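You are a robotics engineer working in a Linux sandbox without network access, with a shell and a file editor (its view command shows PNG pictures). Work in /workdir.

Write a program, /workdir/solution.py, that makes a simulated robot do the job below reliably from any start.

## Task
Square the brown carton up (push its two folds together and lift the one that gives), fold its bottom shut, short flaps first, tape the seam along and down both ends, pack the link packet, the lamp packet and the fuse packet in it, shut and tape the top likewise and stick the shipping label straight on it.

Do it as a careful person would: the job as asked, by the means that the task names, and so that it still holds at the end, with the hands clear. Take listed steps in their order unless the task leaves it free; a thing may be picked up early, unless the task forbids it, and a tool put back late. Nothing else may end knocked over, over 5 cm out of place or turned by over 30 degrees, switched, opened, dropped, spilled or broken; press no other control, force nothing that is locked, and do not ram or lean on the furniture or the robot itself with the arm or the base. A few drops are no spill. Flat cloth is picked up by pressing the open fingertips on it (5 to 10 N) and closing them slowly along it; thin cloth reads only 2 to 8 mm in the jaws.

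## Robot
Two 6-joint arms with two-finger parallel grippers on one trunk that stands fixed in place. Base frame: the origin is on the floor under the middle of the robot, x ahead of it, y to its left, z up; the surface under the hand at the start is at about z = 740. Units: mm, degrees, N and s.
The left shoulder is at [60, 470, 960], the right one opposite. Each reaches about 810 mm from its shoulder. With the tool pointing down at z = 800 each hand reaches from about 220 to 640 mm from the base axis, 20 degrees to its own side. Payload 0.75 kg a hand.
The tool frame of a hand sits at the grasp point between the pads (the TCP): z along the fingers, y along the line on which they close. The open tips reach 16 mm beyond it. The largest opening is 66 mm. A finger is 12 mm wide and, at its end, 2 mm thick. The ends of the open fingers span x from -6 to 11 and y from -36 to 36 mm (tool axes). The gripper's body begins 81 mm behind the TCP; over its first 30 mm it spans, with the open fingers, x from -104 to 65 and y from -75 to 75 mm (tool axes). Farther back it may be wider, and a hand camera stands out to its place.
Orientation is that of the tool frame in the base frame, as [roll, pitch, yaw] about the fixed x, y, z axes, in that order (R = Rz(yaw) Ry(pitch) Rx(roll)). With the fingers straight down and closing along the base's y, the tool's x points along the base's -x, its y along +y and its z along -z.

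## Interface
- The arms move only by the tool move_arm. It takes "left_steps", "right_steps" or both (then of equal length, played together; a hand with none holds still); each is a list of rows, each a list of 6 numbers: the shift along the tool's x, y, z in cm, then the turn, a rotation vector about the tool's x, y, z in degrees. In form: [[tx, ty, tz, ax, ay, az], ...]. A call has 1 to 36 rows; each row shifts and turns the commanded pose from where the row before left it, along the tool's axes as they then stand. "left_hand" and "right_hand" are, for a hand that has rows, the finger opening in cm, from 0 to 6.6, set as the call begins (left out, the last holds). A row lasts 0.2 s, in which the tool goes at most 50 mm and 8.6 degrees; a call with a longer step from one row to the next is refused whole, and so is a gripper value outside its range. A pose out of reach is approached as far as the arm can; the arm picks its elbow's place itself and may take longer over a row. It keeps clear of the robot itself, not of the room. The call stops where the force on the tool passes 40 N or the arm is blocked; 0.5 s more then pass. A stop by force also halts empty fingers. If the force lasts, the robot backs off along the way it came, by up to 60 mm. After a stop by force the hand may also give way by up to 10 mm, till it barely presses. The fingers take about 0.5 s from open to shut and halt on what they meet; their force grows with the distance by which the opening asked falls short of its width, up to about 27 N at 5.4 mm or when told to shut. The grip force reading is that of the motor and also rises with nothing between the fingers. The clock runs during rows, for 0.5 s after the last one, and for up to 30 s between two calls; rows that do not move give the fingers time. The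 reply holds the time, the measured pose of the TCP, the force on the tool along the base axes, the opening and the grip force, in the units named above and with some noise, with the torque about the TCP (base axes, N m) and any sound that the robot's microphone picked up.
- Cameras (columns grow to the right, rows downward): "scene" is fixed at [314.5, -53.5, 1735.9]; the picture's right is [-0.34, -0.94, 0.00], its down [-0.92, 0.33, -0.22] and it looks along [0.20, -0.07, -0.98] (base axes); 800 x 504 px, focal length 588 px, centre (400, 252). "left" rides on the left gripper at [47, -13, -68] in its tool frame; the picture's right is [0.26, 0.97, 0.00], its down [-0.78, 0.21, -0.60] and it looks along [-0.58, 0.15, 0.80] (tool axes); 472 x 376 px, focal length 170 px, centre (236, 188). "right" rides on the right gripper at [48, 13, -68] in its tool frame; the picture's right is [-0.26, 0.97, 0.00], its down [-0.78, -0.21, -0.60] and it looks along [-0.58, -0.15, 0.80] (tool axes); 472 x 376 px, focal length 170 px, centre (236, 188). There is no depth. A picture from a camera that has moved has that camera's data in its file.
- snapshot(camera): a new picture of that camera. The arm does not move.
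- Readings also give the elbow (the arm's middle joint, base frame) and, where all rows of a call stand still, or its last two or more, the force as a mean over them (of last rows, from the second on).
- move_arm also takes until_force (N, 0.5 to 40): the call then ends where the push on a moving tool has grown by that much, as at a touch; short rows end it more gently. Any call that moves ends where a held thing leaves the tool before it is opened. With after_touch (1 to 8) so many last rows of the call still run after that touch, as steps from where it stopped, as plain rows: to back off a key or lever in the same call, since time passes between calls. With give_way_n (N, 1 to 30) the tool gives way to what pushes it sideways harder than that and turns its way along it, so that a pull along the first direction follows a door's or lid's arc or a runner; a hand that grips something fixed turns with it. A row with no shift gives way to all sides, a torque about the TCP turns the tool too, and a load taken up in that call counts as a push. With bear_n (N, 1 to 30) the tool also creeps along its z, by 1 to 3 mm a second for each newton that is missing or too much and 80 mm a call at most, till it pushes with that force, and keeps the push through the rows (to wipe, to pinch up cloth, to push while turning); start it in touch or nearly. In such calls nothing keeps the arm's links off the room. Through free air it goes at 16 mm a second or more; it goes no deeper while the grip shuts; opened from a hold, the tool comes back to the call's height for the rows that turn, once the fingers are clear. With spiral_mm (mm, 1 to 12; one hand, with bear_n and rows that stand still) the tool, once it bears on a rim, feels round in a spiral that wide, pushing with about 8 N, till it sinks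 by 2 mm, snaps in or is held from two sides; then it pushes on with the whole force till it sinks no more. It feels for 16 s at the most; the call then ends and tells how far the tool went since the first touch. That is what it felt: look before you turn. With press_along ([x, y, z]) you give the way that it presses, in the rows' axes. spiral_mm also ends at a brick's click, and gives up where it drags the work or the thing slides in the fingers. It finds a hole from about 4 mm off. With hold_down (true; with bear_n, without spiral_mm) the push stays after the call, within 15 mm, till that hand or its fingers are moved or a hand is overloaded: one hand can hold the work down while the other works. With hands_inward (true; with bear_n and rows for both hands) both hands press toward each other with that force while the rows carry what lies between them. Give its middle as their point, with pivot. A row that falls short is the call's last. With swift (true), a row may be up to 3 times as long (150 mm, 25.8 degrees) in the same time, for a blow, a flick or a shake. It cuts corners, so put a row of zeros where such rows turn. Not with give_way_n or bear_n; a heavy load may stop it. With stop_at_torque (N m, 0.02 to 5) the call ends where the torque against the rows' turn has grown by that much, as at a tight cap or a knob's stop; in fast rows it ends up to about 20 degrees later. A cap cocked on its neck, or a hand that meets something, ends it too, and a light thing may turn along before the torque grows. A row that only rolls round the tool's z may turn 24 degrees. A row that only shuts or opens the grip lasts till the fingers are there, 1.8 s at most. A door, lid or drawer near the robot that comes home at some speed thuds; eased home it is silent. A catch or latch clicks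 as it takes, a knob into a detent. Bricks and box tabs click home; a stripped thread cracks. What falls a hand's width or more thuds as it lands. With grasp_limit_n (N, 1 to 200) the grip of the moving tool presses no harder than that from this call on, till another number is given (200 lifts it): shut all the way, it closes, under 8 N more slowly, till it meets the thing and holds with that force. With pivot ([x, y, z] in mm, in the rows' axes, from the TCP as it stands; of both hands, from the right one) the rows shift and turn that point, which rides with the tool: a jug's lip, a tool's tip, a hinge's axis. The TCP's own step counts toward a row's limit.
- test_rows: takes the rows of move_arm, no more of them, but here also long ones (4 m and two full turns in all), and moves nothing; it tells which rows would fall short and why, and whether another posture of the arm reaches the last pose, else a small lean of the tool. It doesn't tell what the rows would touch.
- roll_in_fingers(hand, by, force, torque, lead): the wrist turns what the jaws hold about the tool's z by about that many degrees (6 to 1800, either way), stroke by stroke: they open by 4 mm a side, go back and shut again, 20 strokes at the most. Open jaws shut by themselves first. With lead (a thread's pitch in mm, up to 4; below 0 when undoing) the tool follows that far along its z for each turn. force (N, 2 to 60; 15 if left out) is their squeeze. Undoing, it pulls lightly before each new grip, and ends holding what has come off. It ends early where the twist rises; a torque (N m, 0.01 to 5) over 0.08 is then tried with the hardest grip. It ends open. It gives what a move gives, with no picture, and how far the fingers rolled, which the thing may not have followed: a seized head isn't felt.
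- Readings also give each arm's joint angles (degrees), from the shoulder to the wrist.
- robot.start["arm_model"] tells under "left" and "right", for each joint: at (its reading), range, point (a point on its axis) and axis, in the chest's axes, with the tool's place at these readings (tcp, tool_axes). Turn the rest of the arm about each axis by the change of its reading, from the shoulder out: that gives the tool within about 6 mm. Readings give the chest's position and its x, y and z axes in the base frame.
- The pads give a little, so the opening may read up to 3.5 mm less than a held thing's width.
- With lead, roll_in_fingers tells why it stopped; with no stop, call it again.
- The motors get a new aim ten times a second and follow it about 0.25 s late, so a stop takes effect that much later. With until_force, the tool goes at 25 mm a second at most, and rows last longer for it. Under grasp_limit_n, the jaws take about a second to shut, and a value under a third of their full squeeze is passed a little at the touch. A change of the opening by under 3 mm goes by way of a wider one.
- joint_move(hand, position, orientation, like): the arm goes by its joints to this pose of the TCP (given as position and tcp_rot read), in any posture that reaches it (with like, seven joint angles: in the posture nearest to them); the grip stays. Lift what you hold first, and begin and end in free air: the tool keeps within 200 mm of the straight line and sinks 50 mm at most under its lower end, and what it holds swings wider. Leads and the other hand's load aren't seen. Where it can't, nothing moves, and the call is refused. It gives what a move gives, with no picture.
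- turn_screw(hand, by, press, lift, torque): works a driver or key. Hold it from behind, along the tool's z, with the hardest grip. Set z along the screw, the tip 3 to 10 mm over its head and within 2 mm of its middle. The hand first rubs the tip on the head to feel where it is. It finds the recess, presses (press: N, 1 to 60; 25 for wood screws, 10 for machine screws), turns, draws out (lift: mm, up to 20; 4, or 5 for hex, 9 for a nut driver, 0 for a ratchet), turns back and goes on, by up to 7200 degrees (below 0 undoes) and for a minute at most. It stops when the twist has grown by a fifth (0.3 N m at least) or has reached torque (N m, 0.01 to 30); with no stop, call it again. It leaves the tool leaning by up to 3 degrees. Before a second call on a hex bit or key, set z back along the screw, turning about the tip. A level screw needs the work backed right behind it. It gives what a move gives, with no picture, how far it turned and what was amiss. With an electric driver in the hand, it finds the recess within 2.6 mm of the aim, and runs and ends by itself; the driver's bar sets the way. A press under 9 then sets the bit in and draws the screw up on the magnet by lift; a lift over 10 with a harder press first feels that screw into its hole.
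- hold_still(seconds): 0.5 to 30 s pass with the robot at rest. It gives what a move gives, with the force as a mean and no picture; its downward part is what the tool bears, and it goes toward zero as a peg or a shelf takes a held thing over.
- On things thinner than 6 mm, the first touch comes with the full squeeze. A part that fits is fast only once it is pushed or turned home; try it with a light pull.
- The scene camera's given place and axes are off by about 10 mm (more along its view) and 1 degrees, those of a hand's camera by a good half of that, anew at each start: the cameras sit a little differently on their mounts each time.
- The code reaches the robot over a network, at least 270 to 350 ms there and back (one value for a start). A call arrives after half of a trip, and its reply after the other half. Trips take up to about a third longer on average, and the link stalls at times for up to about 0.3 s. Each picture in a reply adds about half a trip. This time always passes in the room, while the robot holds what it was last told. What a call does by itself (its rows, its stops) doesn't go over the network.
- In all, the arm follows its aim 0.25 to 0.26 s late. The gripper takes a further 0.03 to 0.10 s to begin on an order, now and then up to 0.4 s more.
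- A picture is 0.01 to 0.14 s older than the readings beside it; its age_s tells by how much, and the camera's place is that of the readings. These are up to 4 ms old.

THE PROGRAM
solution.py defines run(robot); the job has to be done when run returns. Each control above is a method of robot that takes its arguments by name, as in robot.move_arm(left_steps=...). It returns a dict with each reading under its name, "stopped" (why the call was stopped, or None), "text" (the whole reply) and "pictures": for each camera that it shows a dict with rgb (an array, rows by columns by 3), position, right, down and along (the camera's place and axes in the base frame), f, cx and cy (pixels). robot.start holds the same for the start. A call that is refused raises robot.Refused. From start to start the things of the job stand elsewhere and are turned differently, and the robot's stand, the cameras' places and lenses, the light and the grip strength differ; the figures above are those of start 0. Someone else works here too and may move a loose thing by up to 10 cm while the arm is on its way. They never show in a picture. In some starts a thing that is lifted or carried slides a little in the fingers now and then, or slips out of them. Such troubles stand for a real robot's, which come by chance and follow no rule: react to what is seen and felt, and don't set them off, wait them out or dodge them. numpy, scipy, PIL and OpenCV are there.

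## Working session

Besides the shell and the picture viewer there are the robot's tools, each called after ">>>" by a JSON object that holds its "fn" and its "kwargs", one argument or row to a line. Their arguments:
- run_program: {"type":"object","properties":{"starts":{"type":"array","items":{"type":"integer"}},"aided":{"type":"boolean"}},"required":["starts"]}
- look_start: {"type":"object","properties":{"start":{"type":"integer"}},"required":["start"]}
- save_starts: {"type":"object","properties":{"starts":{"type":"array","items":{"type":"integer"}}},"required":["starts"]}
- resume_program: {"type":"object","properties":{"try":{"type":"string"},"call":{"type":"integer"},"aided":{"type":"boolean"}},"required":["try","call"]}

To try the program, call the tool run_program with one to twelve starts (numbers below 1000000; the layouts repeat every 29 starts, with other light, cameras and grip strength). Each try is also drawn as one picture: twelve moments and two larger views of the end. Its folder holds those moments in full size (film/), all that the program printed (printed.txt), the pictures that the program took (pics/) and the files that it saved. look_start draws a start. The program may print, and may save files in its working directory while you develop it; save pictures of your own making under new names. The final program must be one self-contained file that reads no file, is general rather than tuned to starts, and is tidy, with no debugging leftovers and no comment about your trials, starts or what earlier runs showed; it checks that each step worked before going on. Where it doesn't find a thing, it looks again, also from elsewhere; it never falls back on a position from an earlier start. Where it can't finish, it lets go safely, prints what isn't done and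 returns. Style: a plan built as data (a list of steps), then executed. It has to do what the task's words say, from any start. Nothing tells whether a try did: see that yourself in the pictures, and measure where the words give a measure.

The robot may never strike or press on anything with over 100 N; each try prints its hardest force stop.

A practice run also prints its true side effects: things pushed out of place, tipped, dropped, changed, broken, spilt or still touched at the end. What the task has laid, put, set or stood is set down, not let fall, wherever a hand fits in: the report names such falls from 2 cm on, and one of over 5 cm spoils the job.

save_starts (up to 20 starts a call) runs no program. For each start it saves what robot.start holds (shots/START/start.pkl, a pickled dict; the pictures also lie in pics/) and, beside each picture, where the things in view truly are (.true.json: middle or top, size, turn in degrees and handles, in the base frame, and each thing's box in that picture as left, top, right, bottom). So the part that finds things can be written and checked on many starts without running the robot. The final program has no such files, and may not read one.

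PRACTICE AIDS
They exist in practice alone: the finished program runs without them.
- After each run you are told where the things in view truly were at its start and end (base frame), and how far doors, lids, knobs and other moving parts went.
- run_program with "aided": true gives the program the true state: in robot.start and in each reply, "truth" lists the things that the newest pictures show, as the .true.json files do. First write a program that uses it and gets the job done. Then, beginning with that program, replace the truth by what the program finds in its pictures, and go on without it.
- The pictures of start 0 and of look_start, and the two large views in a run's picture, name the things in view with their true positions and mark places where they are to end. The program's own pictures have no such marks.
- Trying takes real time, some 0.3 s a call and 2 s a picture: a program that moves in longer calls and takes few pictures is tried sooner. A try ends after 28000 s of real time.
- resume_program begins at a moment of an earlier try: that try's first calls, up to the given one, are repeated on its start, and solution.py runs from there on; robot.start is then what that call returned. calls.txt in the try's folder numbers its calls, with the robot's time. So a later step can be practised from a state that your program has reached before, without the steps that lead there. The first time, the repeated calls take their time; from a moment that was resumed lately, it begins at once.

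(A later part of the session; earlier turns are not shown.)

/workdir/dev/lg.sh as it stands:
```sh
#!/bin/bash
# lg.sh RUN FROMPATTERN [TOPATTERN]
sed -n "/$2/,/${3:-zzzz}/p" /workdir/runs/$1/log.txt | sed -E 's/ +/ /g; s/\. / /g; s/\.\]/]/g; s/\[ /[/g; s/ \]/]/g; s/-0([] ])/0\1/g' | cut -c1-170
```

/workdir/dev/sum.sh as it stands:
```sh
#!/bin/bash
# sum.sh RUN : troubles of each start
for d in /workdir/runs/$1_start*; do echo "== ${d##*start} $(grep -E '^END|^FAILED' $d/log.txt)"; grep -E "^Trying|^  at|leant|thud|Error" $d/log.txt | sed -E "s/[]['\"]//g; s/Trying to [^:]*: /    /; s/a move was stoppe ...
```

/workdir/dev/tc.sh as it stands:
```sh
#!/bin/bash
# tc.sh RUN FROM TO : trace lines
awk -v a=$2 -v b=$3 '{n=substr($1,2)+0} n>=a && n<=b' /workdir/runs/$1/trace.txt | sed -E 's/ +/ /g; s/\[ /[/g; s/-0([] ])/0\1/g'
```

>>> {"fn": "run_program", "kwargs": {
  "starts": [38,102,116,117,118,119,120,121,122,123,144]
}}

```text
start 38: the program ran to its end; ended at 489 s after 264 calls; force stops 0; side effects: ks label is still touched; picture: runs/064_start38/film.png
truly, at the start (base frame, mm): brown carton middle [415.0, -190.0, 742.0], turned -20.0 degrees; link packet middle [493.0, 200.0, 757.0], turned 118.0 degrees; brown carton inside top [400.0, -230.0, 813.0], turned -20.0 degrees; lamp packet middle [379.0, 19.0, 759.0], turned 14.0 degrees; fuse packet middle [360.0, 242.0, 755.0], turned 156.0 degrees; shipping label middle [550.0, 69.0, 815.0], turned -117.0 degrees; brown carton back bottom flap middle [517.0, -318.0, 751.0], turned to 0.0 degrees (shut 90.0, open 0.0); brown carton front bottom flap middle [386.0, -269.0, 742.0], turned to 0.0 degrees (shut 90.0, open 0.0); brown carton left bottom flap middle [359.0, -255.0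, 748.0], turned to 0.0 degrees (shut 90.0, open 0.0); brown carton back wall middle [546.0, -239.0, 751.0], turned to 178.0 degrees (shut 90.0, open 0.0); brown carton left wall middle [386.0, -180.0, 748.0], turned to 2.0 degrees (shut 90.0, open 0.0); brown carton back top flap middle [575.0, -160.0, 751.0], turned to 0.0 degrees (shut 90.0, open 0.0); brown carton front top flap middle [444.0, -112.0, 742.0], turned to 0.0 degrees (shut 90.0, open 0.0); brown carton left top flap middle [414.0, -105.0, 748.0], turned to 0.0 degrees (shut 90.0, open 0.0); red tape gun middle [502.0, -490.0, 769.0], turned 5.0 degrees; label feeder middle [579.0, 54.0, 777.0], turned -117.0 degrees
truly, at the end (base frame, mm): brown carton middle [415.0, -190.0, 742.0], turned -20.0 degrees; link packet middle [493.0, 200.0, 757.0], turned 118.0 degrees; brown carton inside top [400.0, -230.0, 813.0], turned -20.0 degrees; lamp packet middle [379.0, 19.0, 759.0], turned 14.0 degrees; fuse packet middle [360.0, 242.0, 755.0], turned 156.0 degrees; shipping label middle [324.0, 45.0, 1009.0], turned -172.0 degrees; red tape gun middle [359.0, -583.0, 789.0], turned -68.0 degrees; brown carton left top flap middle [414.0, -105.0, 748.0], turned to 0.0 degrees (shut 90.0, open 0.0); brown carton front top flap middle [444.0, -112.0, 742.0], turned to 0.0 degrees (shut 90.0, open 0.0); brown carton left wall middle [386.0, -180.0, 748.0], turned to 2.0 degrees (shut 90.0, open 0.0); label feeder middle [579.0, 54.0, 777.0], turned -117.0 degrees; brown carton back bottom flap middle [517.0, -318.0, 751.0], turned to 0.0 degrees (shut 90.0, open 0.0); brown carton right bottom flap middle [546.0, -324.0, 744.0], turned to -0.0 degrees (shut 90.0, open 0.0); brown carton left bottom flap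 middle [359.0, -255.0, 748.0], turned to 0.0 degrees (shut 90.0, open 0.0); brown carton front bottom flap middle [386.0, -269.0, 742.0], turned to 0.0 degrees (shut 90.0, open 0.0); brown carton back top flap middle [575.0, -160.0, 751.0], turned to 0.0 degrees (shut 90.0, open 0.0)
truly, parts that move: brown carton back bottom flap turns from 90 (shut) to 0 (open) degrees: 0 at the start, 0 to 0 on the way, 0 at the end; brown carton front bottom flap turns from 90 (shut) to 0 (open) degrees: 0 at the start, 0 to 0 on the way, 0 at the end; brown carton left bottom flap turns from 90 (shut) to 0 (open) degrees: 0 at the start, 0 to 0 on the way, 0 at the end; brown carton back wall turns from 90 (shut) to 0 (open) degrees: 178 at the start, 178 to 178 on the way, 178 at the end; brown carton left wall turns from 90 (shut) to 0 (open) degrees: 2 at the start, 2 to 2 on the way, 2 at the end; brown carton back top flap turns from 90 (shut) to 0 (open) degrees: 0 at the start, 0 to 0 on the way, 0 at the end; brown carton front top flap turns from 90 (shut) to 0 (open) degrees: 0 at the start, 0 to 0 on the way, 0 at the end; brown carton left top flap turns from 90 (shut) to 0 (open) degrees: 0 at the start, 0 to 0 on the way, 0 at the end

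start 102: the program ran to its end; ended at 1080 s after 594 calls; force stops 0; side effects: none; picture: runs/064_start102/film.png
truly, at the start (base frame, mm): brown carton middle [392.0, -207.0, 742.0], turned -74.0 degrees; link packet middle [426.0, -25.0, 757.0], turned 54.0 degrees; brown carton inside top [351.0, -218.0, 813.0], turned -74.0 degrees; lamp packet middle [626.0, -52.0, 759.0], turned -93.0 degrees; fuse packet middle [375.0, 95.0, 755.0], turned -180.0 degrees; shipping label middle [631.0, 86.0, 815.0], turned -74.0 degrees; brown carton back wall middle [429.0, -342.0, 751.0], turned to 178.0 degrees (shut 90.0, open 0.0); brown carton back top flap middle [510.0, -319.0, 751.0], turned to 0.0 degrees (shut 90.0, open 0.0); brown carton back bottom flap middle [348.0, -364.0, 751.0], turned to 0.0 degrees (shut 90.0, open 0.0); brown carton front top flap middle [472.0, -185.0, 742.0], turned to 0.0 degrees (shut 90.0, open 0.0); brown carton left wall middle [384.0, -178.0, 748.0], turned to 2.0 degrees (shut 90.0, open 0.0); brown carton front bottom flap middle [311.0, -230.0, 742.0], turned to 0.0 degrees (shut 90.0, open 0.0); red tape gun middle [526.0, -519.0, 769.0], turned 14.0 degrees; brown carton left top flap middle [461.0, -157.0, 748.0], turned to 0.0 degrees (shut 90.0, open 0.0); brown carton left bottom flap middle [307.0, -199.0, 748.0], turned to 0.0 degrees (shut 90.0, open 0.0); carton leaflet middle [817.0, -258.0, 873.0], turned -91.0 degrees
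truly, at the end (base frame, mm): brown carton middle [462.0, -173.0, 790.0], turned -93.0 degrees; shipping label middle [355.0, -166.0, 840.0], turned 177.0 degrees; red tape gun middle [529.0, -518.0, 769.0], turned 14.0 degrees; brown carton right wall middle [385.0, -273.0, 790.0], turned to 88.4 degrees (shut 90.0, open 0.0); brown carton right top flap middle [386.0, -237.0, 834.0], turned to 89.9 degrees (shut 90.0, open 0.0); brown carton back top flap middle [354.0, -171.0, 838.0], turned to 90.2 degrees (shut 90.0, open 0.0); brown carton front top flap middle [426.0, -171.0, 838.0], turned to 90.1 degrees (shut 90.0, open 0.0)
truly, parts that move: brown carton back wall turns from 90 (shut) to 0 (open) degrees: 178 at the start, 45 to 178 on the way, 91.6 at the end; brown carton back top flap turns from 90 (shut) to 0 (open) degrees: 0 at the start, -0.8 to 90.4 on the way, 90.2 at the end; brown carton back bottom flap turns from 90 (shut) to 0 (open) degrees: 0 at the start, 0 to 90.3 on the way, 90 at the end; brown carton front top flap turns from 90 (shut) to 0 (open) degrees: 0 at the start, -1.1 to 90.3 on the way, 90.1 at the end; brown carton left wall turns from 90 (shut) to 0 (open) degrees: 2 at the start, 2 to 135 on the way, 88.4 at the end; brown carton front bottom flap turns from 90 (shut) to 0 (open) degrees: 0 at the start, 0 to 90.3 on the way, 90 at the end; brown carton left top flap turns from 90 (shut) to 0 (open) degrees: 0 at the start, 0 to 111.7 on the way, 89.9 at the end; brown carton left bottom flap turns from 90 (shut) to 0 (open) degrees: 0 at the start, 0 to 111.1 on the way, 89.7 at the end

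start 116: the program ran to its end; ended at 1360 s after 720 calls; force stops 0; side effects: ks gun on the floor; picture: runs/064_start116/film.png
truly, at the start (base frame, mm): brown carton middle [471.0, -169.0, 742.0], turned -73.0 degrees; link packet middle [359.0, 21.0, 757.0], turned 165.0 degrees; brown carton inside top [431.0, -181.0, 813.0], turned -73.0 degrees; lamp packet middle [522.0, 42.0, 759.0], turned -70.0 degrees; fuse packet middle [448.0, 192.0, 755.0], turned 75.0 degrees; shipping label middle [641.0, 92.0, 815.0], turned -82.0 degrees; brown carton left bottom flap middle [386.0, -163.0, 748.0], turned to 0.0 degrees (shut 90.0, open 0.0); brown carton front bottom flap middle [391.0, -193.0, 742.0], turned to 0.0 degrees (shut 90.0, open 0.0); brown carton back bottom flap middle [431.0, -327.0, 751.0], turned to 0.0 degrees (shut 90.0, open 0.0); brown carton left wall middle [462.0, -140.0, 748.0], turned to 2.0 degrees (shut 90.0, open 0.0); brown carton back wall middle [511.0, -303.0, 751.0], turned to 178.0 degrees (shut 90.0, open 0.0); brown carton left top flap middle [539.0, -117.0, 748.0], turned to 0.0 degrees (shut 90.0, open 0.0); brown carton front top flap middle [551.0, -144.0, 742.0], turned to 0.0 degrees (shut 90.0, open 0.0); brown carton back top flap middle [592.0, -278.0, 751.0], turned to 0.0 degrees (shut 90.0, open 0.0); label feeder middle [674.0, 96.0, 777.0], turned -82.0 degrees
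truly, at the end (base frame, mm): brown carton middle [463.0, -161.0, 790.0], turned -89.0 degrees; shipping label middle [641.0, 92.0, 815.0], turned -82.0 degrees; brown carton right wall middle [393.0, -266.0, 790.0], turned to 88.5 degrees (shut 90.0, open 0.0); brown carton right top flap middle [392.0, -230.0, 834.0], turned to 90.0 degrees (shut 90.0, open 0.0); brown carton right bottom flap middle [392.0, -230.0, 745.0], turned to 89.7 degrees (shut 90.0, open 0.0); brown carton back top flap middle [356.0, -166.0, 838.0], turned to 90.3 degrees (shut 90.0, open 0.0)
truly, parts that move: brown carton left bottom flap turns from 90 (shut) to 0 (open) degrees: 0 at the start, 0 to 112.3 on the way, 89.7 at the end; brown carton front bottom flap turns from 90 (shut) to 0 (open) degrees: 0 at the start, 0 to 90.4 on the way, 90 at the end; brown carton back bottom flap turns from 90 (shut) to 0 (open) degrees: 0 at the start, -0.4 to 90.3 on the way, 90 at the end; brown carton left wall turns from 90 (shut) to 0 (open) degrees: 2 at the start, 2 to 135 on the way, 88.5 at the end; brown carton back wall turns from 90 (shut) to 0 (open) degrees: 178 at the start, 45 to 178 on the way, 91.5 at the end; brown carton left top flap turns from 90 (shut) to 0 (open) degrees: 0 at the start, 0 to 113 on the way, 90 at the end; brown carton front top flap turns from 90 (shut) to 0 (open) degrees: 0 at the start, -1.3 to 90.4 on the way, 90.3 at the end; brown carton back top flap turns from 90 (shut) to 0 (open) degrees: 0 at the start, -0.9 to 90.4 on the way, 90.3 at the end

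start 117: the program ran to its end; ended at 974 s after 534 calls; force stops 0; side effects: none; picture: runs/064_start117/film.png
truly, at the start (base frame, mm): brown carton middle [376.0, -131.0, 742.0], turned -86.0 degrees; link packet middle [467.0, 31.0, 757.0], turned 99.0 degrees; brown carton inside top [334.0, -134.0, 813.0], turned -86.0 degrees; lamp packet middle [474.0, 145.0, 759.0], turned 129.0 degrees; fuse packet middle [298.0, 165.0, 755.0], turned 112.0 degrees; shipping label middle [573.0, 90.0, 815.0], turned -90.0 degrees; brown carton left bottom flap middle [294.0, -107.0, 748.0], turned to 0.0 degrees (shut 90.0, open 0.0); brown carton front bottom flap middle [292.0, -137.0, 742.0], turned to 0.0 degrees (shut 90.0, open 0.0); brown carton left wall middle [373.0, -101.0, 748.0], turned to 2.0 degrees (shut 90.0, open 0.0); brown carton back bottom flap middle [302.0, -276.0, 751.0], turned to 0.0 degrees (shut 90.0, open 0.0); brown carton back wall middle [386.0, -270.0, 751.0], turned to 178.0 degrees (shut 90.0, open 0.0); brown carton left top flap middle [453.0, -95.0, 748.0], turned to 0.0 degrees (shut 90.0, open 0.0); brown carton front top flap middle [459.0, -125.0, 742.0], turned to 0.0 degrees (shut 90.0, open 0.0); brown carton back top flap middle [469.0, -264.0, 751.0], turned to 0.0 degrees (shut 90.0, open 0.0); label feeder middle [606.0, 90.0, 777.0], turned -90.0 degrees
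truly, at the end (base frame, mm): brown carton middle [439.0, -179.0, 790.0], turned -92.0 degrees; shipping label middle [334.0, -173.0, 840.0], turned 179.0 degrees; red tape gun middle [462.0, -507.0, 769.0], turned 11.0 degrees; brown carton right wall middle [364.0, -279.0, 790.0], turned to 89.3 degrees (shut 90.0, open 0.0); brown carton right top flap middle [365.0, -243.0, 834.0], turned to 89.9 degrees (shut 90.0, open 0.0); brown carton back top flap middle [331.0, -177.0, 838.0], turned to 90.2 degrees (shut 90.0, open 0.0); brown carton front top flap middle [403.0, -178.0, 838.0], turned to 90.1 degrees (shut 90.0, open 0.0)
truly, parts that move: brown carton left bottom flap turns from 90 (shut) to 0 (open) degrees: 0 at the start, 0 to 113.1 on the way, 89.7 at the end; brown carton front bottom flap turns from 90 (shut) to 0 (open) degrees: 0 at the start, 0 to 90.4 on the way, 90 at the end; brown carton left wall turns from 90 (shut) to 0 (open) degrees: 2 at the start, 2 to 135 on the way, 89.3 at the end; brown carton back bottom flap turns from 90 (shut) to 0 (open) degrees: 0 at the start, 0 to 90.4 on the way, 89.9 at the end; brown carton back wall turns from 90 (shut) to 0 (open) degrees: 178 at the start, 45 to 178 on the way, 90.7 at the end; brown carton left top flap turns from 90 (shut) to 0 (open) degrees: 0 at the start, 0 to 111.4 on the way, 89.9 at the end; brown carton front top flap turns from 90 (shut) to 0 (open) degrees: 0 at the start, -1.5 to 90.3 on the way, 90.1 at the end; brown carton back top flap turns from 90 (shut) to 0 (open) degrees: 0 at the start, -0.9 to 90.4 on the way, 90.2 at the end

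start 118: the program ran to its end; ended at 985 s after 527 calls; force stops 0; side effects: none; picture: runs/064_start118/film.png
truly, at the start (base frame, mm): brown carton middle [381.0, -176.0, 742.0], turned -93.0 degrees; link packet middle [387.0, 40.0, 757.0], turned 49.0 degrees; brown carton inside top [339.0, -173.0, 813.0], turned -93.0 degrees; lamp packet middle [432.0, 204.0, 759.0], turned 15.0 degrees; fuse packet middle [330.0, 230.0, 755.0], turned 26.0 degrees; shipping label middle [570.0, 143.0, 815.0], turned -88.0 degrees; brown carton left bottom flap middle [303.0, -141.0, 748.0], turned to 0.0 degrees (shut 90.0, open 0.0); brown carton left wall middle [383.0, -146.0, 748.0], turned to 2.0 degrees (shut 90.0, open 0.0); brown carton front bottom flap middle [298.0, -171.0, 742.0], turned to 0.0 degrees (shut 90.0, open 0.0); brown carton left top flap middle [463.0, -151.0, 748.0], turned to 0.0 degrees (shut 90.0, open 0.0); brown carton front top flap middle [465.0, -181.0, 742.0], turned to 0.0 degrees (shut 90.0, open 0.0); brown carton back bottom flap middle [289.0, -310.0, 751.0], turned to 0.0 degrees (shut 90.0, open 0.0); brown carton back wall middle [373.0, -316.0, 751.0], turned to 178.0 degrees (shut 90.0, open 0.0); brown carton back top flap middle [456.0, -321.0, 751.0], turned to 0.0 degrees (shut 90.0, open 0.0); label feeder middle [602.0, 144.0, 777.0], turned -88.0 degrees
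truly, at the end (base frame, mm): brown carton middle [447.0, -176.0, 790.0], turned -92.0 degrees; shipping label middle [340.0, -173.0, 840.0], turned 179.0 degrees; red tape gun middle [481.0, -514.0, 769.0], turned 20.0 degrees; brown carton right wall middle [372.0, -277.0, 790.0], turned to 88.5 degrees (shut 90.0, open 0.0); brown carton right top flap middle [373.0, -241.0, 834.0], turned to 89.9 degrees (shut 90.0, open 0.0); brown carton back top flap middle [339.0, -176.0, 838.0], turned to 90.2 degrees (shut 90.0, open 0.0); brown carton front top flap middle [412.0, -174.0, 838.0], turned to 90.1 degrees (shut 90.0, open 0.0); label feeder middle [603.0, 144.0, 777.0], turned -88.0 degrees; brown carton back wall middle [304.0, -175.0, 790.0], turned to 91.5 degrees (shut 90.0, open 0.0)
truly, parts that move: brown carton left bottom flap turns from 90 (shut) to 0 (open) degrees: 0 at the start, 0 to 105.2 on the way, 89.7 at the end; brown carton left wall turns from 90 (shut) to 0 (open) degrees: 2 at the start, 2 to 135 on the way, 88.5 at the end; brown carton front bottom flap turns from 90 (shut) to 0 (open) degrees: 0 at the start, -0.1 to 90.4 on the way, 90 at the end; brown carton left top flap turns from 90 (shut) to 0 (open) degrees: 0 at the start, 0 to 109.9 on the way, 89.9 at the end; brown carton front top flap turns from 90 (shut) to 0 (open) degrees: 0 at the start, -0.6 to 90.3 on the way, 90.1 at the end; brown carton back bottom flap turns from 90 (shut) to 0 (open) degrees: 0 at the start, -0.3 to 90.3 on the way, 90 at the end; brown carton back wall turns from 90 (shut) to 0 (open) degrees: 178 at the start, 45 to 178 on the way, 91.5 at the end; brown carton back top flap turns from 90 (shut) to 0 (open) degrees: 0 at the start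, -0.9 to 90.4 on the way, 90.2 at the end

start 119: the program ran to its end; ended at 1134 s after 575 calls; force stops 0; side effects: none; picture: runs/064_start119/film.png
truly, at the start (base frame, mm): link packet middle [482.0, 71.0, 757.0], turned 67.0 degrees; brown carton inside top [514.0, -161.0, 813.0], turned -102.0 degrees; lamp packet middle [592.0, 225.0, 759.0], turned -55.0 degrees; fuse packet middle [441.0, 210.0, 755.0], turned 119.0 degrees; shipping label middle [609.0, 62.0, 815.0], turned -98.0 degrees; brown carton back bottom flap middle [444.0, -289.0, 751.0], turned to 0.0 degrees (shut 90.0, open 0.0); brown carton front bottom flap middle [473.0, -152.0, 742.0], turned to 0.0 degrees (shut 90.0, open 0.0); brown carton left bottom flap middle [483.0, -124.0, 748.0], turned to 0.0 degrees (shut 90.0, open 0.0); brown carton back wall middle [526.0, -307.0, 751.0], turned to 178.0 degrees (shut 90.0, open 0.0); brown carton left wall middle [561.0, -140.0, 748.0], turned to 2.0 degrees (shut 90.0, open 0.0); brown carton back top flap middle [607.0, -324.0, 751.0], turned to 0.0 degrees (shut 90.0, open 0.0); brown carton front top flap middle [637.0, -187.0, 742.0], turned to 0.0 degrees (shut 90.0, open 0.0); brown carton left top flap middle [639.0, -157.0, 748.0], turned to 0.0 degrees (shut 90.0, open 0.0)
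truly, at the end (base frame, mm): brown carton middle [502.0, -162.0, 790.0], turned -92.0 degrees; shipping label middle [395.0, -159.0, 840.0], turned 179.0 degrees; red tape gun middle [586.0, -549.0, 769.0], turned 16.0 degrees; brown carton right wall middle [427.0, -263.0, 790.0], turned to 88.6 degrees (shut 90.0, open 0.0); brown carton right top flap middle [427.0, -227.0, 834.0], turned to 89.9 degrees (shut 90.0, open 0.0); brown carton back top flap middle [394.0, -161.0, 838.0], turned to 90.2 degrees (shut 90.0, open 0.0)
truly, parts that move: brown carton back bottom flap turns from 90 (shut) to 0 (open) degrees: 0 at the start, -0.2 to 90.3 on the way, 89.4 at the end; brown carton front bottom flap turns from 90 (shut) to 0 (open) degrees: 0 at the start, -1.4 to 90.4 on the way, 90 at the end; brown carton left bottom flap turns from 90 (shut) to 0 (open) degrees: 0 at the start, 0 to 90 on the way, 89.6 at the end; brown carton back wall turns from 90 (shut) to 0 (open) degrees: 178 at the start, 45 to 178 on the way, 91.4 at the end; brown carton left wall turns from 90 (shut) to 0 (open) degrees: 2 at the start, 2 to 135 on the way, 88.6 at the end; brown carton back top flap turns from 90 (shut) to 0 (open) degrees: 0 at the start, -0.5 to 90.4 on the way, 90.2 at the end; brown carton front top flap turns from 90 (shut) to 0 (open) degrees: 0 at the start, -1.4 to 90.3 on the way, 90.1 at the end; brown carton left top flap turns from 90 (shut) to 0 (open) degrees: 0 at the start, 0 to 99.1 on the way, 89.9 at the end

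start 120: the program ran to its end; ended at 1025 s after 556 calls; force stops 0; side effects: none; picture: runs/064_start120/film.png
truly, at the start (base frame, mm): brown carton middle [398.0, -224.0, 742.0], turned -82.0 degrees; link packet middle [512.0, 19.0, 757.0], turned 142.0 degrees; brown carton inside top [356.0, -230.0, 813.0], turned -82.0 degrees; lamp packet middle [504.0, 176.0, 759.0], turned 14.0 degrees; fuse packet middle [389.0, 21.0, 755.0], turned -100.0 degrees; shipping label middle [630.0, 100.0, 815.0], turned -76.0 degrees; brown carton back wall middle [418.0, -362.0, 751.0], turned to 178.0 degrees (shut 90.0, open 0.0); brown carton back top flap middle [501.0, -351.0, 751.0], turned to 0.0 degrees (shut 90.0, open 0.0); brown carton back bottom flap middle [335.0, -374.0, 751.0], turned to 0.0 degrees (shut 90.0, open 0.0); brown carton left wall middle [394.0, -194.0, 748.0], turned to 2.0 degrees (shut 90.0, open 0.0); brown carton front top flap middle [481.0, -212.0, 742.0], turned to 0.0 degrees (shut 90.0, open 0.0); brown carton front bottom flap middle [315.0, -236.0, 742.0], turned to 0.0 degrees (shut 90.0, open 0.0); brown carton left top flap middle [473.0, -183.0, 748.0], turned to 0.0 degrees (shut 90.0, open 0.0); brown carton left bottom flap middle [315.0, -205.0, 748.0], turned to 0.0 degrees (shut 90.0, open 0.0); red tape gun middle [553.0, -564.0, 769.0], turned 10.0 degrees; carton leaflet middle [775.0, -233.0, 873.0], turned -102.0 degrees
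truly, at the end (base frame, mm): brown carton middle [454.0, -187.0, 790.0], turned -96.0 degrees; shipping label middle [349.0, -174.0, 840.0], turned 173.0 degrees; red tape gun middle [556.0, -562.0, 769.0], turned 11.0 degrees; brown carton right wall middle [371.0, -282.0, 790.0], turned to 88.9 degrees (shut 90.0, open 0.0); brown carton right top flap middle [374.0, -246.0, 834.0], turned to 89.9 degrees (shut 90.0, open 0.0); brown carton back top flap middle [346.0, -178.0, 838.0], turned to 90.2 degrees (shut 90.0, open 0.0); brown carton front top flap middle [418.0, -184.0, 838.0], turned to 90.1 degrees (shut 90.0, open 0.0)
truly, parts that move: brown carton back wall turns from 90 (shut) to 0 (open) degrees: 178 at the start, 45 to 178 on the way, 91.1 at the end; brown carton back top flap turns from 90 (shut) to 0 (open) degrees: 0 at the start, -1.4 to 90.4 on the way, 90.2 at the end; brown carton back bottom flap turns from 90 (shut) to 0 (open) degrees: 0 at the start, 0 to 90.4 on the way, 90 at the end; brown carton left wall turns from 90 (shut) to 0 (open) degrees: 2 at the start, 2 to 135 on the way, 88.9 at the end; brown carton front top flap turns from 90 (shut) to 0 (open) degrees: 0 at the start, -1.7 to 90.3 on the way, 90.1 at the end; brown carton front bottom flap turns from 90 (shut) to 0 (open) degrees: 0 at the start, -0.3 to 90.4 on the way, 90 at the end; brown carton left top flap turns from 90 (shut) to 0 (open) degrees: 0 at the start, 0 to 103.9 on the way, 89.9 at the end; brown carton left bottom flap turns from 90 (shut) to 0 (open) degrees: 0 at the start, 0 to 118.2 on the way, 89.7 at the end

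start 121: the program ran to its end; ended at 1002 s after 499 calls; force stops 0; side effects: none; picture: runs/064_start121/film.png
truly, at the start (base frame, mm): brown carton middle [406.0, -207.0, 742.0], turned -58.0 degrees; link packet middle [562.0, -110.0, 757.0], turned 27.0 degrees; brown carton inside top [370.0, -229.0, 813.0], turned -58.0 degrees; lamp packet middle [302.0, 115.0, 759.0], turned -9.0 degrees; fuse packet middle [438.0, -8.0, 755.0], turned -60.0 degrees; shipping label middle [487.0, 144.0, 815.0], turned -93.0 degrees; brown carton back bottom flap middle [408.0, -370.0, 751.0], turned to 0.0 degrees (shut 90.0, open 0.0); brown carton back wall middle [479.0, -327.0, 751.0], turned to 178.0 degrees (shut 90.0, open 0.0); brown carton front bottom flap middle [335.0, -251.0, 742.0], turned to 0.0 degrees (shut 90.0, open 0.0); brown carton left bottom flap middle [322.0, -224.0, 748.0], turned to 0.0 degrees (shut 90.0, open 0.0); brown carton left wall middle [390.0, -182.0, 748.0], turned to 2.0 degrees (shut 90.0, open 0.0); brown carton back top flap middle [551.0, -283.0, 751.0], turned to 0.0 degrees (shut 90.0, open 0.0); brown carton front top flap middle [477.0, -163.0, 742.0], turned to 0.0 degrees (shut 90.0, open 0.0); brown carton left top flap middle [458.0, -140.0, 748.0], turned to 0.0 degrees (shut 90.0, open 0.0); red tape gun middle [450.0, -566.0, 769.0], turned 14.0 degrees; carton leaflet middle [734.0, -290.0, 873.0], turned -90.0 degrees
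truly, at the end (base frame, mm): brown carton middle [310.0, -227.0, 859.0], turned -20.0 degrees; link packet middle [359.0, 234.0, 757.0], turned -90.0 degrees; brown carton inside top [335.0, -160.0, 901.0], turned -20.0 degrees; lamp packet middle [252.0, 227.0, 759.0], turned 0.0 degrees; fuse packet middle [521.0, -4.0, 755.0], turned -180.0 degrees; shipping label middle [487.0, 144.0, 815.0], turned -93.0 degrees; red tape gun middle [450.0, -566.0, 769.0], turned 14.0 degrees; brown carton front bottom flap middle [310.0, -228.0, 943.0], turned to -1.1 degrees (shut 90.0, open 0.0); brown carton right bottom flap middle [455.0, -211.0, 939.0], turned to 0.0 degrees (shut 90.0, open 0.0); label feeder middle [520.0, 142.0, 777.0], turned -93.0 degrees; brown carton right wall middle [455.0, -211.0, 859.0], turned to 65.5 degrees (shut 90.0, open 0.0); brown carton front top flap middle [310.0, -227.0, 775.0], turned to 0.1 degrees (shut 90.0, open 0.0); brown carton left bottom flap middle [265.0, -140.0, 939.0], turned to 0.0 degrees (shut 90.0, open 0.0); brown carton right top flap middle [455.0, -211.0, 779.0], turned to 0.1 degrees (shut 90.0, open 0.0)
truly, parts that move: brown carton back bottom flap turns from 90 (shut) to 0 (open) degrees: 0 at the start, 0 to 0 on the way, 0 at the end; brown carton back wall turns from 90 (shut) to 0 (open) degrees: 178 at the start, 45 to 178 on the way, 114.5 at the end; brown carton front bottom flap turns from 90 (shut) to 0 (open) degrees: 0 at the start, -1.5 to 0.3 on the way, -1.1 at the end; brown carton left bottom flap turns from 90 (shut) to 0 (open) degrees: 0 at the start, 0 to 0 on the way, 0 at the end; brown carton left wall turns from 90 (shut) to 0 (open) degrees: 2 at the start, 2 to 135 on the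 way, 65.5 at the end; brown carton back top flap turns from 90 (shut) to 0 (open) degrees: 0 at the start, 0 to 0.3 on the way, 0.1 at the end; brown carton front top flap turns from 90 (shut) to 0 (open) degrees: 0 at the start, -0.2 to 1.5 on the way, 0.1 at the end; brown carton left top flap turns from 90 (shut) to 0 (open) degrees: 0 at the start, 0 to 0 on the way, -0 at the end

start 122: the program ran to its end; ended at 1177 s after 632 calls; force stops 0; side effects: none; picture: runs/064_start122/film.png
truly, at the start (base frame, mm): link packet middle [428.0, 64.0, 757.0], turned -68.0 degrees; brown carton inside top [378.0, -140.0, 813.0], turned -90.0 degrees; lamp packet middle [398.0, 224.0, 759.0], turned -66.0 degrees; fuse packet middle [302.0, 61.0, 755.0], turned -161.0 degrees; shipping label middle [573.0, 90.0, 815.0], turned -90.0 degrees; brown carton left bottom flap middle [340.0, -110.0, 748.0], turned to 0.0 degrees (shut 90.0, open 0.0); brown carton front bottom flap middle [336.0, -140.0, 742.0], turned to 0.0 degrees (shut 90.0, open 0.0); brown carton left wall middle [420.0, -110.0, 748.0], turned to 2.0 degrees (shut 90.0, open 0.0); brown carton back bottom flap middle [336.0, -280.0, 751.0], turned to 0.0 degrees (shut 90.0, open 0.0); brown carton back wall middle [420.0, -280.0, 751.0], turned to 178.0 degrees (shut 90.0, open 0.0); brown carton left top flap middle [500.0, -110.0, 748.0], turned to 0.0 degrees (shut 90.0, open 0.0); brown carton front top flap middle [504.0, -140.0, 742.0], turned to 0.0 degrees (shut 90.0, open 0.0); brown carton back top flap middle [504.0, -280.0, 751.0], turned to 0.0 degrees (shut 90.0, open 0.0); label feeder middle [606.0, 90.0, 777.0], turned -90.0 degrees
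truly, at the end (base frame, mm): brown carton middle [441.0, -175.0, 790.0], turned -93.0 degrees; shipping label middle [335.0, -168.0, 840.0], turned 177.0 degrees; red tape gun middle [469.0, -507.0, 769.0], turned 10.0 degrees; brown carton right wall middle [364.0, -274.0, 790.0], turned to 89.0 degrees (shut 90.0, open 0.0); brown carton right top flap middle [366.0, -239.0, 834.0], turned to 89.9 degrees (shut 90.0, open 0.0); brown carton back top flap middle [333.0, -172.0, 838.0], turned to 90.2 degrees (shut 90.0, open 0.0); brown carton front top flap middle [406.0, -173.0, 838.0], turned to 90.1 degrees (shut 90.0, open 0.0)
truly, parts that move: brown carton left bottom flap turns from 90 (shut) to 0 (open) degrees: 0 at the start, 0 to 109.3 on the way, 89.7 at the end; brown carton front bottom flap turns from 90 (shut) to 0 (open) degrees: 0 at the start, 0 to 90.4 on the way, 90 at the end; brown carton left wall turns from 90 (shut) to 0 (open) degrees: 2 at the start, 2 to 135 on the way, 89 at the end; brown carton back bottom flap turns from 90 (shut) to 0 (open) degrees: 0 at the start, 0 to 90.4 on the way, 90 at the end; brown carton back wall turns from 90 (shut) to 0 (open) degrees: 178 at the start, 45 to 178 on the way, 91 at the end; brown carton left top flap turns from 90 (shut) to 0 (open) degrees: 0 at the start, 0 to 111.2 on the way, 89.9 at the end; brown carton front top flap turns from 90 (shut) to 0 (open) degrees: 0 at the start, -1.8 to 90.3 on the way, 90.1 at the end; brown carton back top flap turns from 90 (shut) to 0 (open) degrees: 0 at the start, -0.7 to 90.3 on the way, 90.2 at the end

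start 123: the program ran to its end; ended at 1335 s after 729 calls; force stops 0; side effects: none; picture: runs/064_start123/film.png
truly, at the start (base frame, mm): link packet middle [372.0, 25.0, 757.0], turned 34.0 degrees; brown carton inside top [527.0, -158.0, 813.0], turned -137.0 degrees; lamp packet middle [537.0, 59.0, 759.0], turned -88.0 degrees; fuse packet middle [376.0, 155.0, 755.0], turned 71.0 degrees; shipping label middle [647.0, 72.0, 815.0], turned -61.0 degrees; brown carton back bottom flap middle [397.0, -224.0, 751.0], turned to 0.0 degrees (shut 90.0, open 0.0); brown carton right bottom flap middle [378.0, -248.0, 744.0], turned to -0.0 degrees (shut 90.0, open 0.0); brown carton left bottom flap middle [523.0, -110.0, 748.0], turned to 0.0 degrees (shut 90.0, open 0.0); brown carton front bottom flap middle [499.0, -128.0, 742.0], turned to 0.0 degrees (shut 90.0, open 0.0); brown carton back wall middle [455.0, -285.0, 751.0], turned to 178.0 degrees (shut 90.0, open 0.0); label feeder middle [676.0, 88.0, 777.0], turned -61.0 degrees; brown carton left wall middle [578.0, -168.0, 748.0], turned to 2.0 degrees (shut 90.0, open 0.0); brown carton back top flap middle [512.0, -346.0, 751.0], turned to 0.0 degrees (shut 90.0, open 0.0)
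truly, at the end (base frame, mm): brown carton middle [460.0, -142.0, 790.0], turned -66.0 degrees; shipping label middle [359.0, -187.0, 840.0], turned -156.0 degrees; red tape gun middle [494.0, -522.0, 769.0], turned 6.0 degrees; brown carton right top flap middle [420.0, -233.0, 834.0], turned to 89.8 degrees (shut 90.0, open 0.0); brown carton right wall middle [435.0, -265.0, 790.0], turned to 88.5 degrees (shut 90.0, open 0.0); brown carton back top flap middle [362.0, -188.0, 838.0], turned to 90.2 degrees (shut 90.0, open 0.0); brown carton back wall middle [329.0, -202.0, 790.0], turned to 91.5 degrees (shut 90.0, open 0.0)
truly, parts that move: brown carton back bottom flap turns from 90 (shut) to 0 (open) degrees: 0 at the start, 0 to 90.3 on the way, 90 at the end; brown carton right bottom flap turns from 90 (shut) to 0 (open) degrees: -0 at the start, -0 to 122 on the way, 89.7 at the end; brown carton left bottom flap turns from 90 (shut) to 0 (open) degrees: 0 at the start, 0 to 110.5 on the way, 89.7 at the end; brown carton front bottom flap turns from 90 (shut) to 0 (open) degrees: 0 at the start, -0.6 to 90.4 on the way, 90 at the end; brown carton back wall turns from 90 (shut) to 0 (open) degrees: 178 at the start, 45 to 178 on the way, 91.5 at the end; brown carton left wall turns from 90 (shut) to 0 (open) degrees: 2 at the start, 2 to 135 on the way, 88.5 at the end; brown carton back top flap turns from 90 (shut) to 0 (open) degrees: 0 at the start, -1 to 90.4 on the way, 90.2 at the end; brown carton right top flap turns from 90 (shut) to 0 (open) degrees: -0 at the start, -0 to 115 on the way, 89.8 at the end

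start 144: the program ran to its end; ended at 1131 s after 581 calls; force stops 0; side effects: none; picture: runs/064_start144/film.png
truly, at the start (base frame, mm): brown carton middle [440.0, -186.0, 742.0], turned -73.0 degrees; link packet middle [378.0, 151.0, 757.0], turned -91.0 degrees; brown carton inside top [400.0, -198.0, 813.0], turned -73.0 degrees; lamp packet middle [538.0, 14.0, 759.0], turned -32.0 degrees; fuse packet middle [422.0, -12.0, 755.0], turned 89.0 degrees; shipping label middle [500.0, 157.0, 815.0], turned -69.0 degrees; brown carton front bottom flap middle [360.0, -210.0, 742.0], turned to 0.0 degrees (shut 90.0, open 0.0); brown carton left bottom flap middle [355.0, -181.0, 748.0], turned to 0.0 degrees (shut 90.0, open 0.0); brown carton back bottom flap middle [401.0, -344.0, 751.0], turned to 0.0 degrees (shut 90.0, open 0.0); brown carton left wall middle [431.0, -157.0, 748.0], turned to 2.0 degrees (shut 90.0, open 0.0); brown carton back wall middle [481.0, -319.0, 751.0], turned to 178.0 degrees (shut 90.0, open 0.0); brown carton left top flap middle [508.0, -133.0, 748.0], turned to 0.0 degrees (shut 90.0, open 0.0); brown carton front top flap middle [520.0, -161.0, 742.0], turned to 0.0 degrees (shut 90.0, open 0.0); brown carton back top flap middle [562.0, -295.0, 751.0], turned to 0.0 degrees (shut 90.0, open 0.0); red tape gun middle [509.0, -513.0, 769.0], turned 17.0 degrees; label feeder middle [531.0, 168.0, 777.0], turned -69.0 degrees
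truly, at the end (base frame, mm): brown carton middle [462.0, -165.0, 790.0], turned -90.0 degrees; shipping label middle [356.0, -163.0, 840.0], turned -180.0 degrees; red tape gun middle [514.0, -507.0, 769.0], turned 19.0 degrees; brown carton right wall middle [390.0, -268.0, 790.0], turned to 88.8 degrees (shut 90.0, open 0.0); brown carton right top flap middle [389.0, -232.0, 834.0], turned to 89.9 degrees (shut 90.0, open 0.0); label feeder middle [531.0, 168.0, 777.0], turned -69.0 degrees; brown carton back top flap middle [354.0, -168.0, 838.0], turned to 90.2 degrees (shut 90.0, open 0.0); brown carton front top flap middle [426.0, -165.0, 838.0], turned to 90.2 degrees (shut 90.0, open 0.0)
truly, parts that move: brown carton front bottom flap turns from 90 (shut) to 0 (open) degrees: 0 at the start, -0.9 to 90.3 on the way, 90 at the end; brown carton left bottom flap turns from 90 (shut) to 0 (open) degrees: 0 at the start, 0 to 96.6 on the way, 89.7 at the end; brown carton back bottom flap turns from 90 (shut) to 0 (open) degrees: 0 at the start, 0 to 90.3 on the way, 90 at the end; brown carton left wall turns from 90 (shut) to 0 (open) degrees: 2 at the start, 2 to 135 on the way, 88.8 at the end; brown carton back wall turns from 90 (shut) to 0 (open) degrees: 178 at the start, 45 to 178 on the way, 91.2 at the end; brown carton left top flap turns from 90 (shut) to 0 (open) degrees: 0 at the start, 0 to 108.9 on the way, 89.9 at the end; brown carton front top flap turns from 90 (shut) to 0 (open) degrees: 0 at the start, -0.7 to 90.3 on the way, 90.2 at the end; brown carton back top flap turns from 90 (shut) to 0 (open) degrees: 0 at the start, -1.1 to 90.3 on the way, 90.2 at the end
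```

```bash
cd /workdir && dev/sum.sh 064
```

```text
== 102 END call 594 t 1080
  at square:167, push_folds:129 134
    the folds do not give.
== 116 FAILED
  at put_gun_back:155, leave_gun:115, see_gun:87 516
    the gun stands on its edge.
  at take_gun:125, <genexpr>:125, raise_gun:96, see_gun:87 563
    the gun stands on its edge.
  at take_gun:125, <genexpr>:125, raise_gun:96, see_gun:87 609
    the gun stands on its edge.
  653 heard: thud
  at take_gun:125, <genexpr>:125, raise_gun:96, see_gun:85 665
    cannot find the gun.
  at take_gun:125, <genexpr>:125, raise_gun:96, see_gun:80 711
    cannot find the gun.
== 117 END call 534 t 974
== 118 END call 527 t 985
== 119 END call 575 t 1134
== 120 END call 556 t 1025
== 121 FAILED
  at stand:229 302
    the carton does not come to stand where it should.
  at stand:229 425
    the carton does not come to stand where it should.
  at stand:226, carry:198, reach:372 472
    the right hand cannot reach all that it has to.
  at stand:226, carry:198, reach:372 482
    the right hand cannot reach all that it has to.
  at stand:226, carry:198, reach:372 492
    the right hand cannot reach all that it has to.
== 122 END call 632 t 1177
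  at check_tape:267 236
    tape is missing on the left end.
  at pack:249, pick_packet:186 392
    the link packet is not in the fingers.
== 123 END call 729 t 1335
  at pack:249, pick_packet:188, move:400, play:435 392
    row 4 (left hand): the held thing left the tool
  at pack:249, pick_packet:186 415
    the fuse packet is not in the fingers.
  at check_tape:262 562
    the flaps have come open.
== 144 END call 581 t 1130
== 38 END call 35 t 76
```

View /workdir/runs/064_start116/film.png

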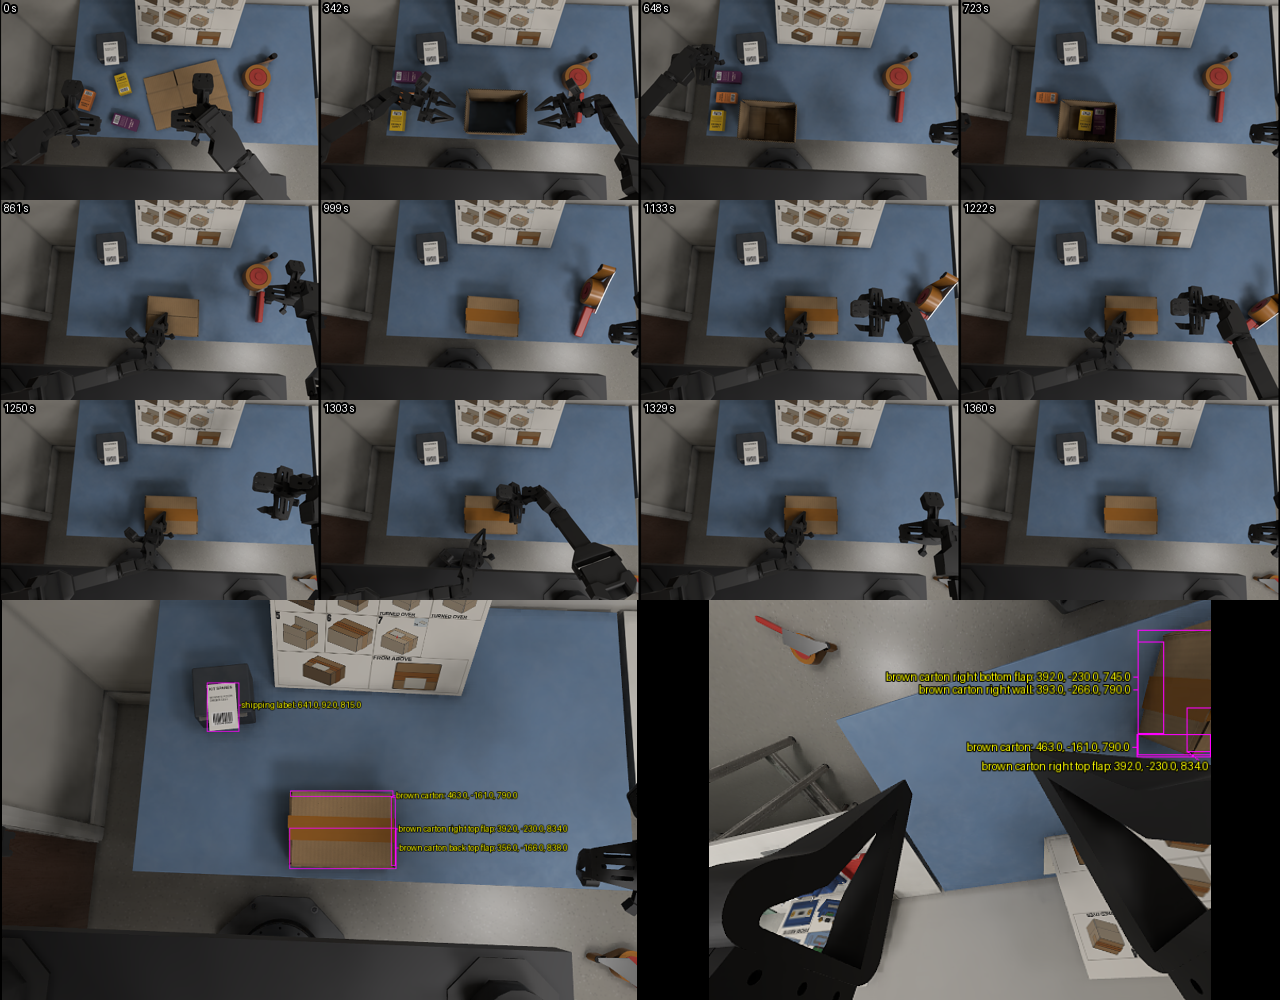

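```bash
cd /workdir && sed -n '/DO put_gun_back/,/^Trying/p' runs/064_start116/log.txt | tail -12 | cut -c1-150; dev/tc.sh 064_start116 494 516; echo; dev/lg.sh 064_start38 "END call" | head -70
```

```text
[484] loc hold_aside:201 [ 389. -171.  -92.   90.   88.] 0.85
[491] gun _gun:191 roller [ 30.4 -34.  245.4] swing 7.0 w22.3
  [492] heard: rip, rip, rip, rip, rip, rip
  [495] heard: rip
  [496] heard: rip, snap, rip
  [497] heard: snap
DO put_gun_back  call 500 t 947
  [502] stopped in row 9 (right hand): the held thing left the tool; the commanded pose is now the measured one
[511] find gun[ 479. -513.    2.  -90.] [0.53]
[516] find gun[ 479. -574.  -14.  -90.] [0.52]
  at ['put_gun_back:155', 'leave_gun:115', 'see_gun:87'] 516
Trying to shut and tape its top: the gun stands on its edge.
[494] roll:178 l [338 -139 841] e[-1 1 0] F[2 -4 20] w0 r [391 -301 823] e[1 -2 -6] F[0 3 -2] w22 
[495] roll:178 l [338 -139 841] e[-1 1 0] F[2 2 20] w0 r [385 -277 830] e[-5 5 -6] F[2 -8 -7] w23 rip
[496] roll:178 l [338 -139 841] e[0 1 0] F[3 0 19] w0 r [394 -276 806] e[1 1 -4] F[-2 -7 -1] w23 rip, snap, rip
[497] roll:178 l [338 -139 841] e[-1 1 0] F[4 -9 20] w0 r [388 -376 894] e[2 -1 1] F[2 1 -9] w23 snap
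[498] withdraw:468 l [338 -139 841] e[0 1 0] F[2 -11 7] w0 
[499] withdraw:473 l [338 -142 891] e[-3 2 -9] F[0 4 -3] w0 
[500] withdraw:477 l [318 -136 909] e[-3 3 -13] F[4 -17 -1] w0 
[501] follow:333 r [601 -555 1001] e[-1 1 -5] F[-3 1 -4] w22 
[504] let_go:35 r [584 -554 951] e[2 1 8] F[1 0 -5] w50 
[505] leave_gun:114 r [584 -554 976] e[2 1 16] F[1 0 -4] w66 
[509] follow:333 r [326 -481 985] e[1 -1 1] F[5 -1 -1] w66 
[512] follow:333 r [511 -451 920] e[-1 0 0] F[-6 1 -1] w0 
[513] topple_gun:74 r [515 -552 919] e[0 -1 -1] F[1 0 -5] w0 
[514] topple_gun:75 r [516 -553 921] e[1 -1 1] F[6 -2 0] w66 

END call 35 t 76
[38] find gun[500 -490 6] [0.4]
 [42] stopped in row 18 (right hand): the held thing left the tool; the commanded pose is now the measured one
[47] find gun[524 -519 10] [0.44]
[51] find gun[523 -524 8] [0.38]
[57] gun _gun:191 roller [-79.9 -34 228.8] swing -20.9 w21.8
[59] gun _gun:191 roller [48.7 -34 238.2] swing 12.1 w21.8
[66] find gun[456 -526 -28 -90] [0.61]
[71] find gun[396 -618 -80] [0.24]
HOME [500.1 -489.5 6] [395.6 -618.4 -80.3]
[74] find gun[395 -618 -81] [0.29]
[81] gun _gun:191 roller [-88.2 -34 224.7] swing -23.0 w21.8
[83] gun _gun:191 roller [53.9 -34 237.8] swing 13.4 w21.8
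[90] find gun[497 -487 7] [0.39]
NOW [496.5 -487 6.5]
[93] find gun[496 -487 7] [0.4]
[99] gun _gun:191 roller [-74.8 -34 230.3] swing -19.7 w21.8
[101] gun _gun:191 roller [70 -34 234.9] swing 17.3 w21.8
[109] find gun[414 -521 -63] [0.24]
HOME [500.1 -489.5 6] [414 -521 -62.6]
[112] find gun[413 -523 -63] [0.34]
 [117] stopped in row 8 (right hand): the held thing left the tool; the commanded pose is now the measured one
[122] find gun[407 -522 -62] [0.29]
[126] find gun[406 -525 -63] [0.35]
[132] gun _gun:191 roller [-75.6 -34 227.4] swing -19.8 w21.8
[134] gun _gun:191 roller [58.4 -34 234.7] swing 14.5 w21.9
[141] find gun[494 -489 7] [0.4]
NOW [493.9 -488.8 6.6]
[144] find gun[494 -489 7] [0.41]
[150] gun _gun:191 roller [-75.6 -34 229.6] swing -20.0 w21.8
[152] gun _gun:191 roller [55 -34 238.4] swing 13.5 w21.6
[159] find gun[446 -513 -46] [0.26]
HOME [500.1 -489.5 6] [445.8 -512.9 -45.8]
[162] find gun[445 -515 -47] [0.25]
[168] gun _gun:191 roller [-84.8 -34 226.4] swing -22.2 w21.8
[170] gun _gun:191 roller [58.7 -34 236.9] swing 14.6 w21.8
[177] find gun[497 -488 7] [0.38]
NOW [496.8 -488.3 7]
[180] find gun[497 -489 7] [0.4]
[187] gun _gun:191 roller [-74.1 -34 231.3] swing -19.5 w21.8
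[189] gun _gun:191 roller [55.6 -34 237] swing 13.9 w21.8
[197] find gun[442 -499 -33 -90] [0.67]
[202] find gun[408 -551 -49 -90] [0.6]
gun the gun stands on its edge
[212] find gun[407 -552 -50 -90] [0.61]
[217] find gun[358 -585 -68 -90] [0.53]
gun the gun stands on its edge
[227] find label[550 69 -28] [0.78]
[232] find label[550 69 -27] [0.82]
[264] find label[709 -60 -8] [0.2]
```

```bash
cd /workdir && dev/lg.sh 064_start121 "STEP 2" "Trying" | head -50
```

```text
STEP 2 square the carton up call 137 t 313
DO square call 137 t 313
[140] loc square:164 [442 -268 -59 0 2] 0.99
[143] loc lay_straight:66 [442 -269 -59 0 2] 0.99
[145] loc lay_straight:71 [442 -269 -59 0 2] 0.99
[155] loc lay_straight:66 [303 -162 -90 0 2] 0.92
[159] loc brace:88 [303 -163 -90 0 2] 0.93
[173] loc square:168 [301 -129 -91 0 65] 0.83
[177] loc brace:88 [302 -129 -91 0 65] 0.82
[190] loc square:175 [300 -115 -90 0 88] 0.85
STEP 3 shut and tape its bottom call 190 t 411
DO stand taping -90 call 190 t 411
[193] loc stand:221 [300 -115 -90 0 88] 0.84
[200] loc carry:200 [300 -116 -90 0 88] 0.83
[212] loc carry:212 [368 -179 -86 -90 85] 0.71
[218] loc carry:200 [370 -179 -86 -90 84] 0.78
[227] loc carry:212 [344 -180 -54 -90 66] 0.62
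[231] loc carry:200 [344 -180 -54 -90 66] 0.58
[247] loc carry:212 [355 -182 -26 -90 65] 0.67
[251] loc carry:200 [355 -181 -26 -90 65] 0.67
[265] loc carry:212 [358 -179 -22 -90 65] 0.69
[269] loc carry:200 [358 -178 -22 -90 65] 0.65
[284] loc carry:212 [356 -181 -24 -90 65] 0.68
[288] loc carry:200 [357 -179 -24 -90 65] 0.68
[302] loc carry:212 [363 -178 -24 -90 67] 0.73
 at ['stand:229'] 302
Trying to shut and tape its bottom: the carton does not come to stand where it should.
```

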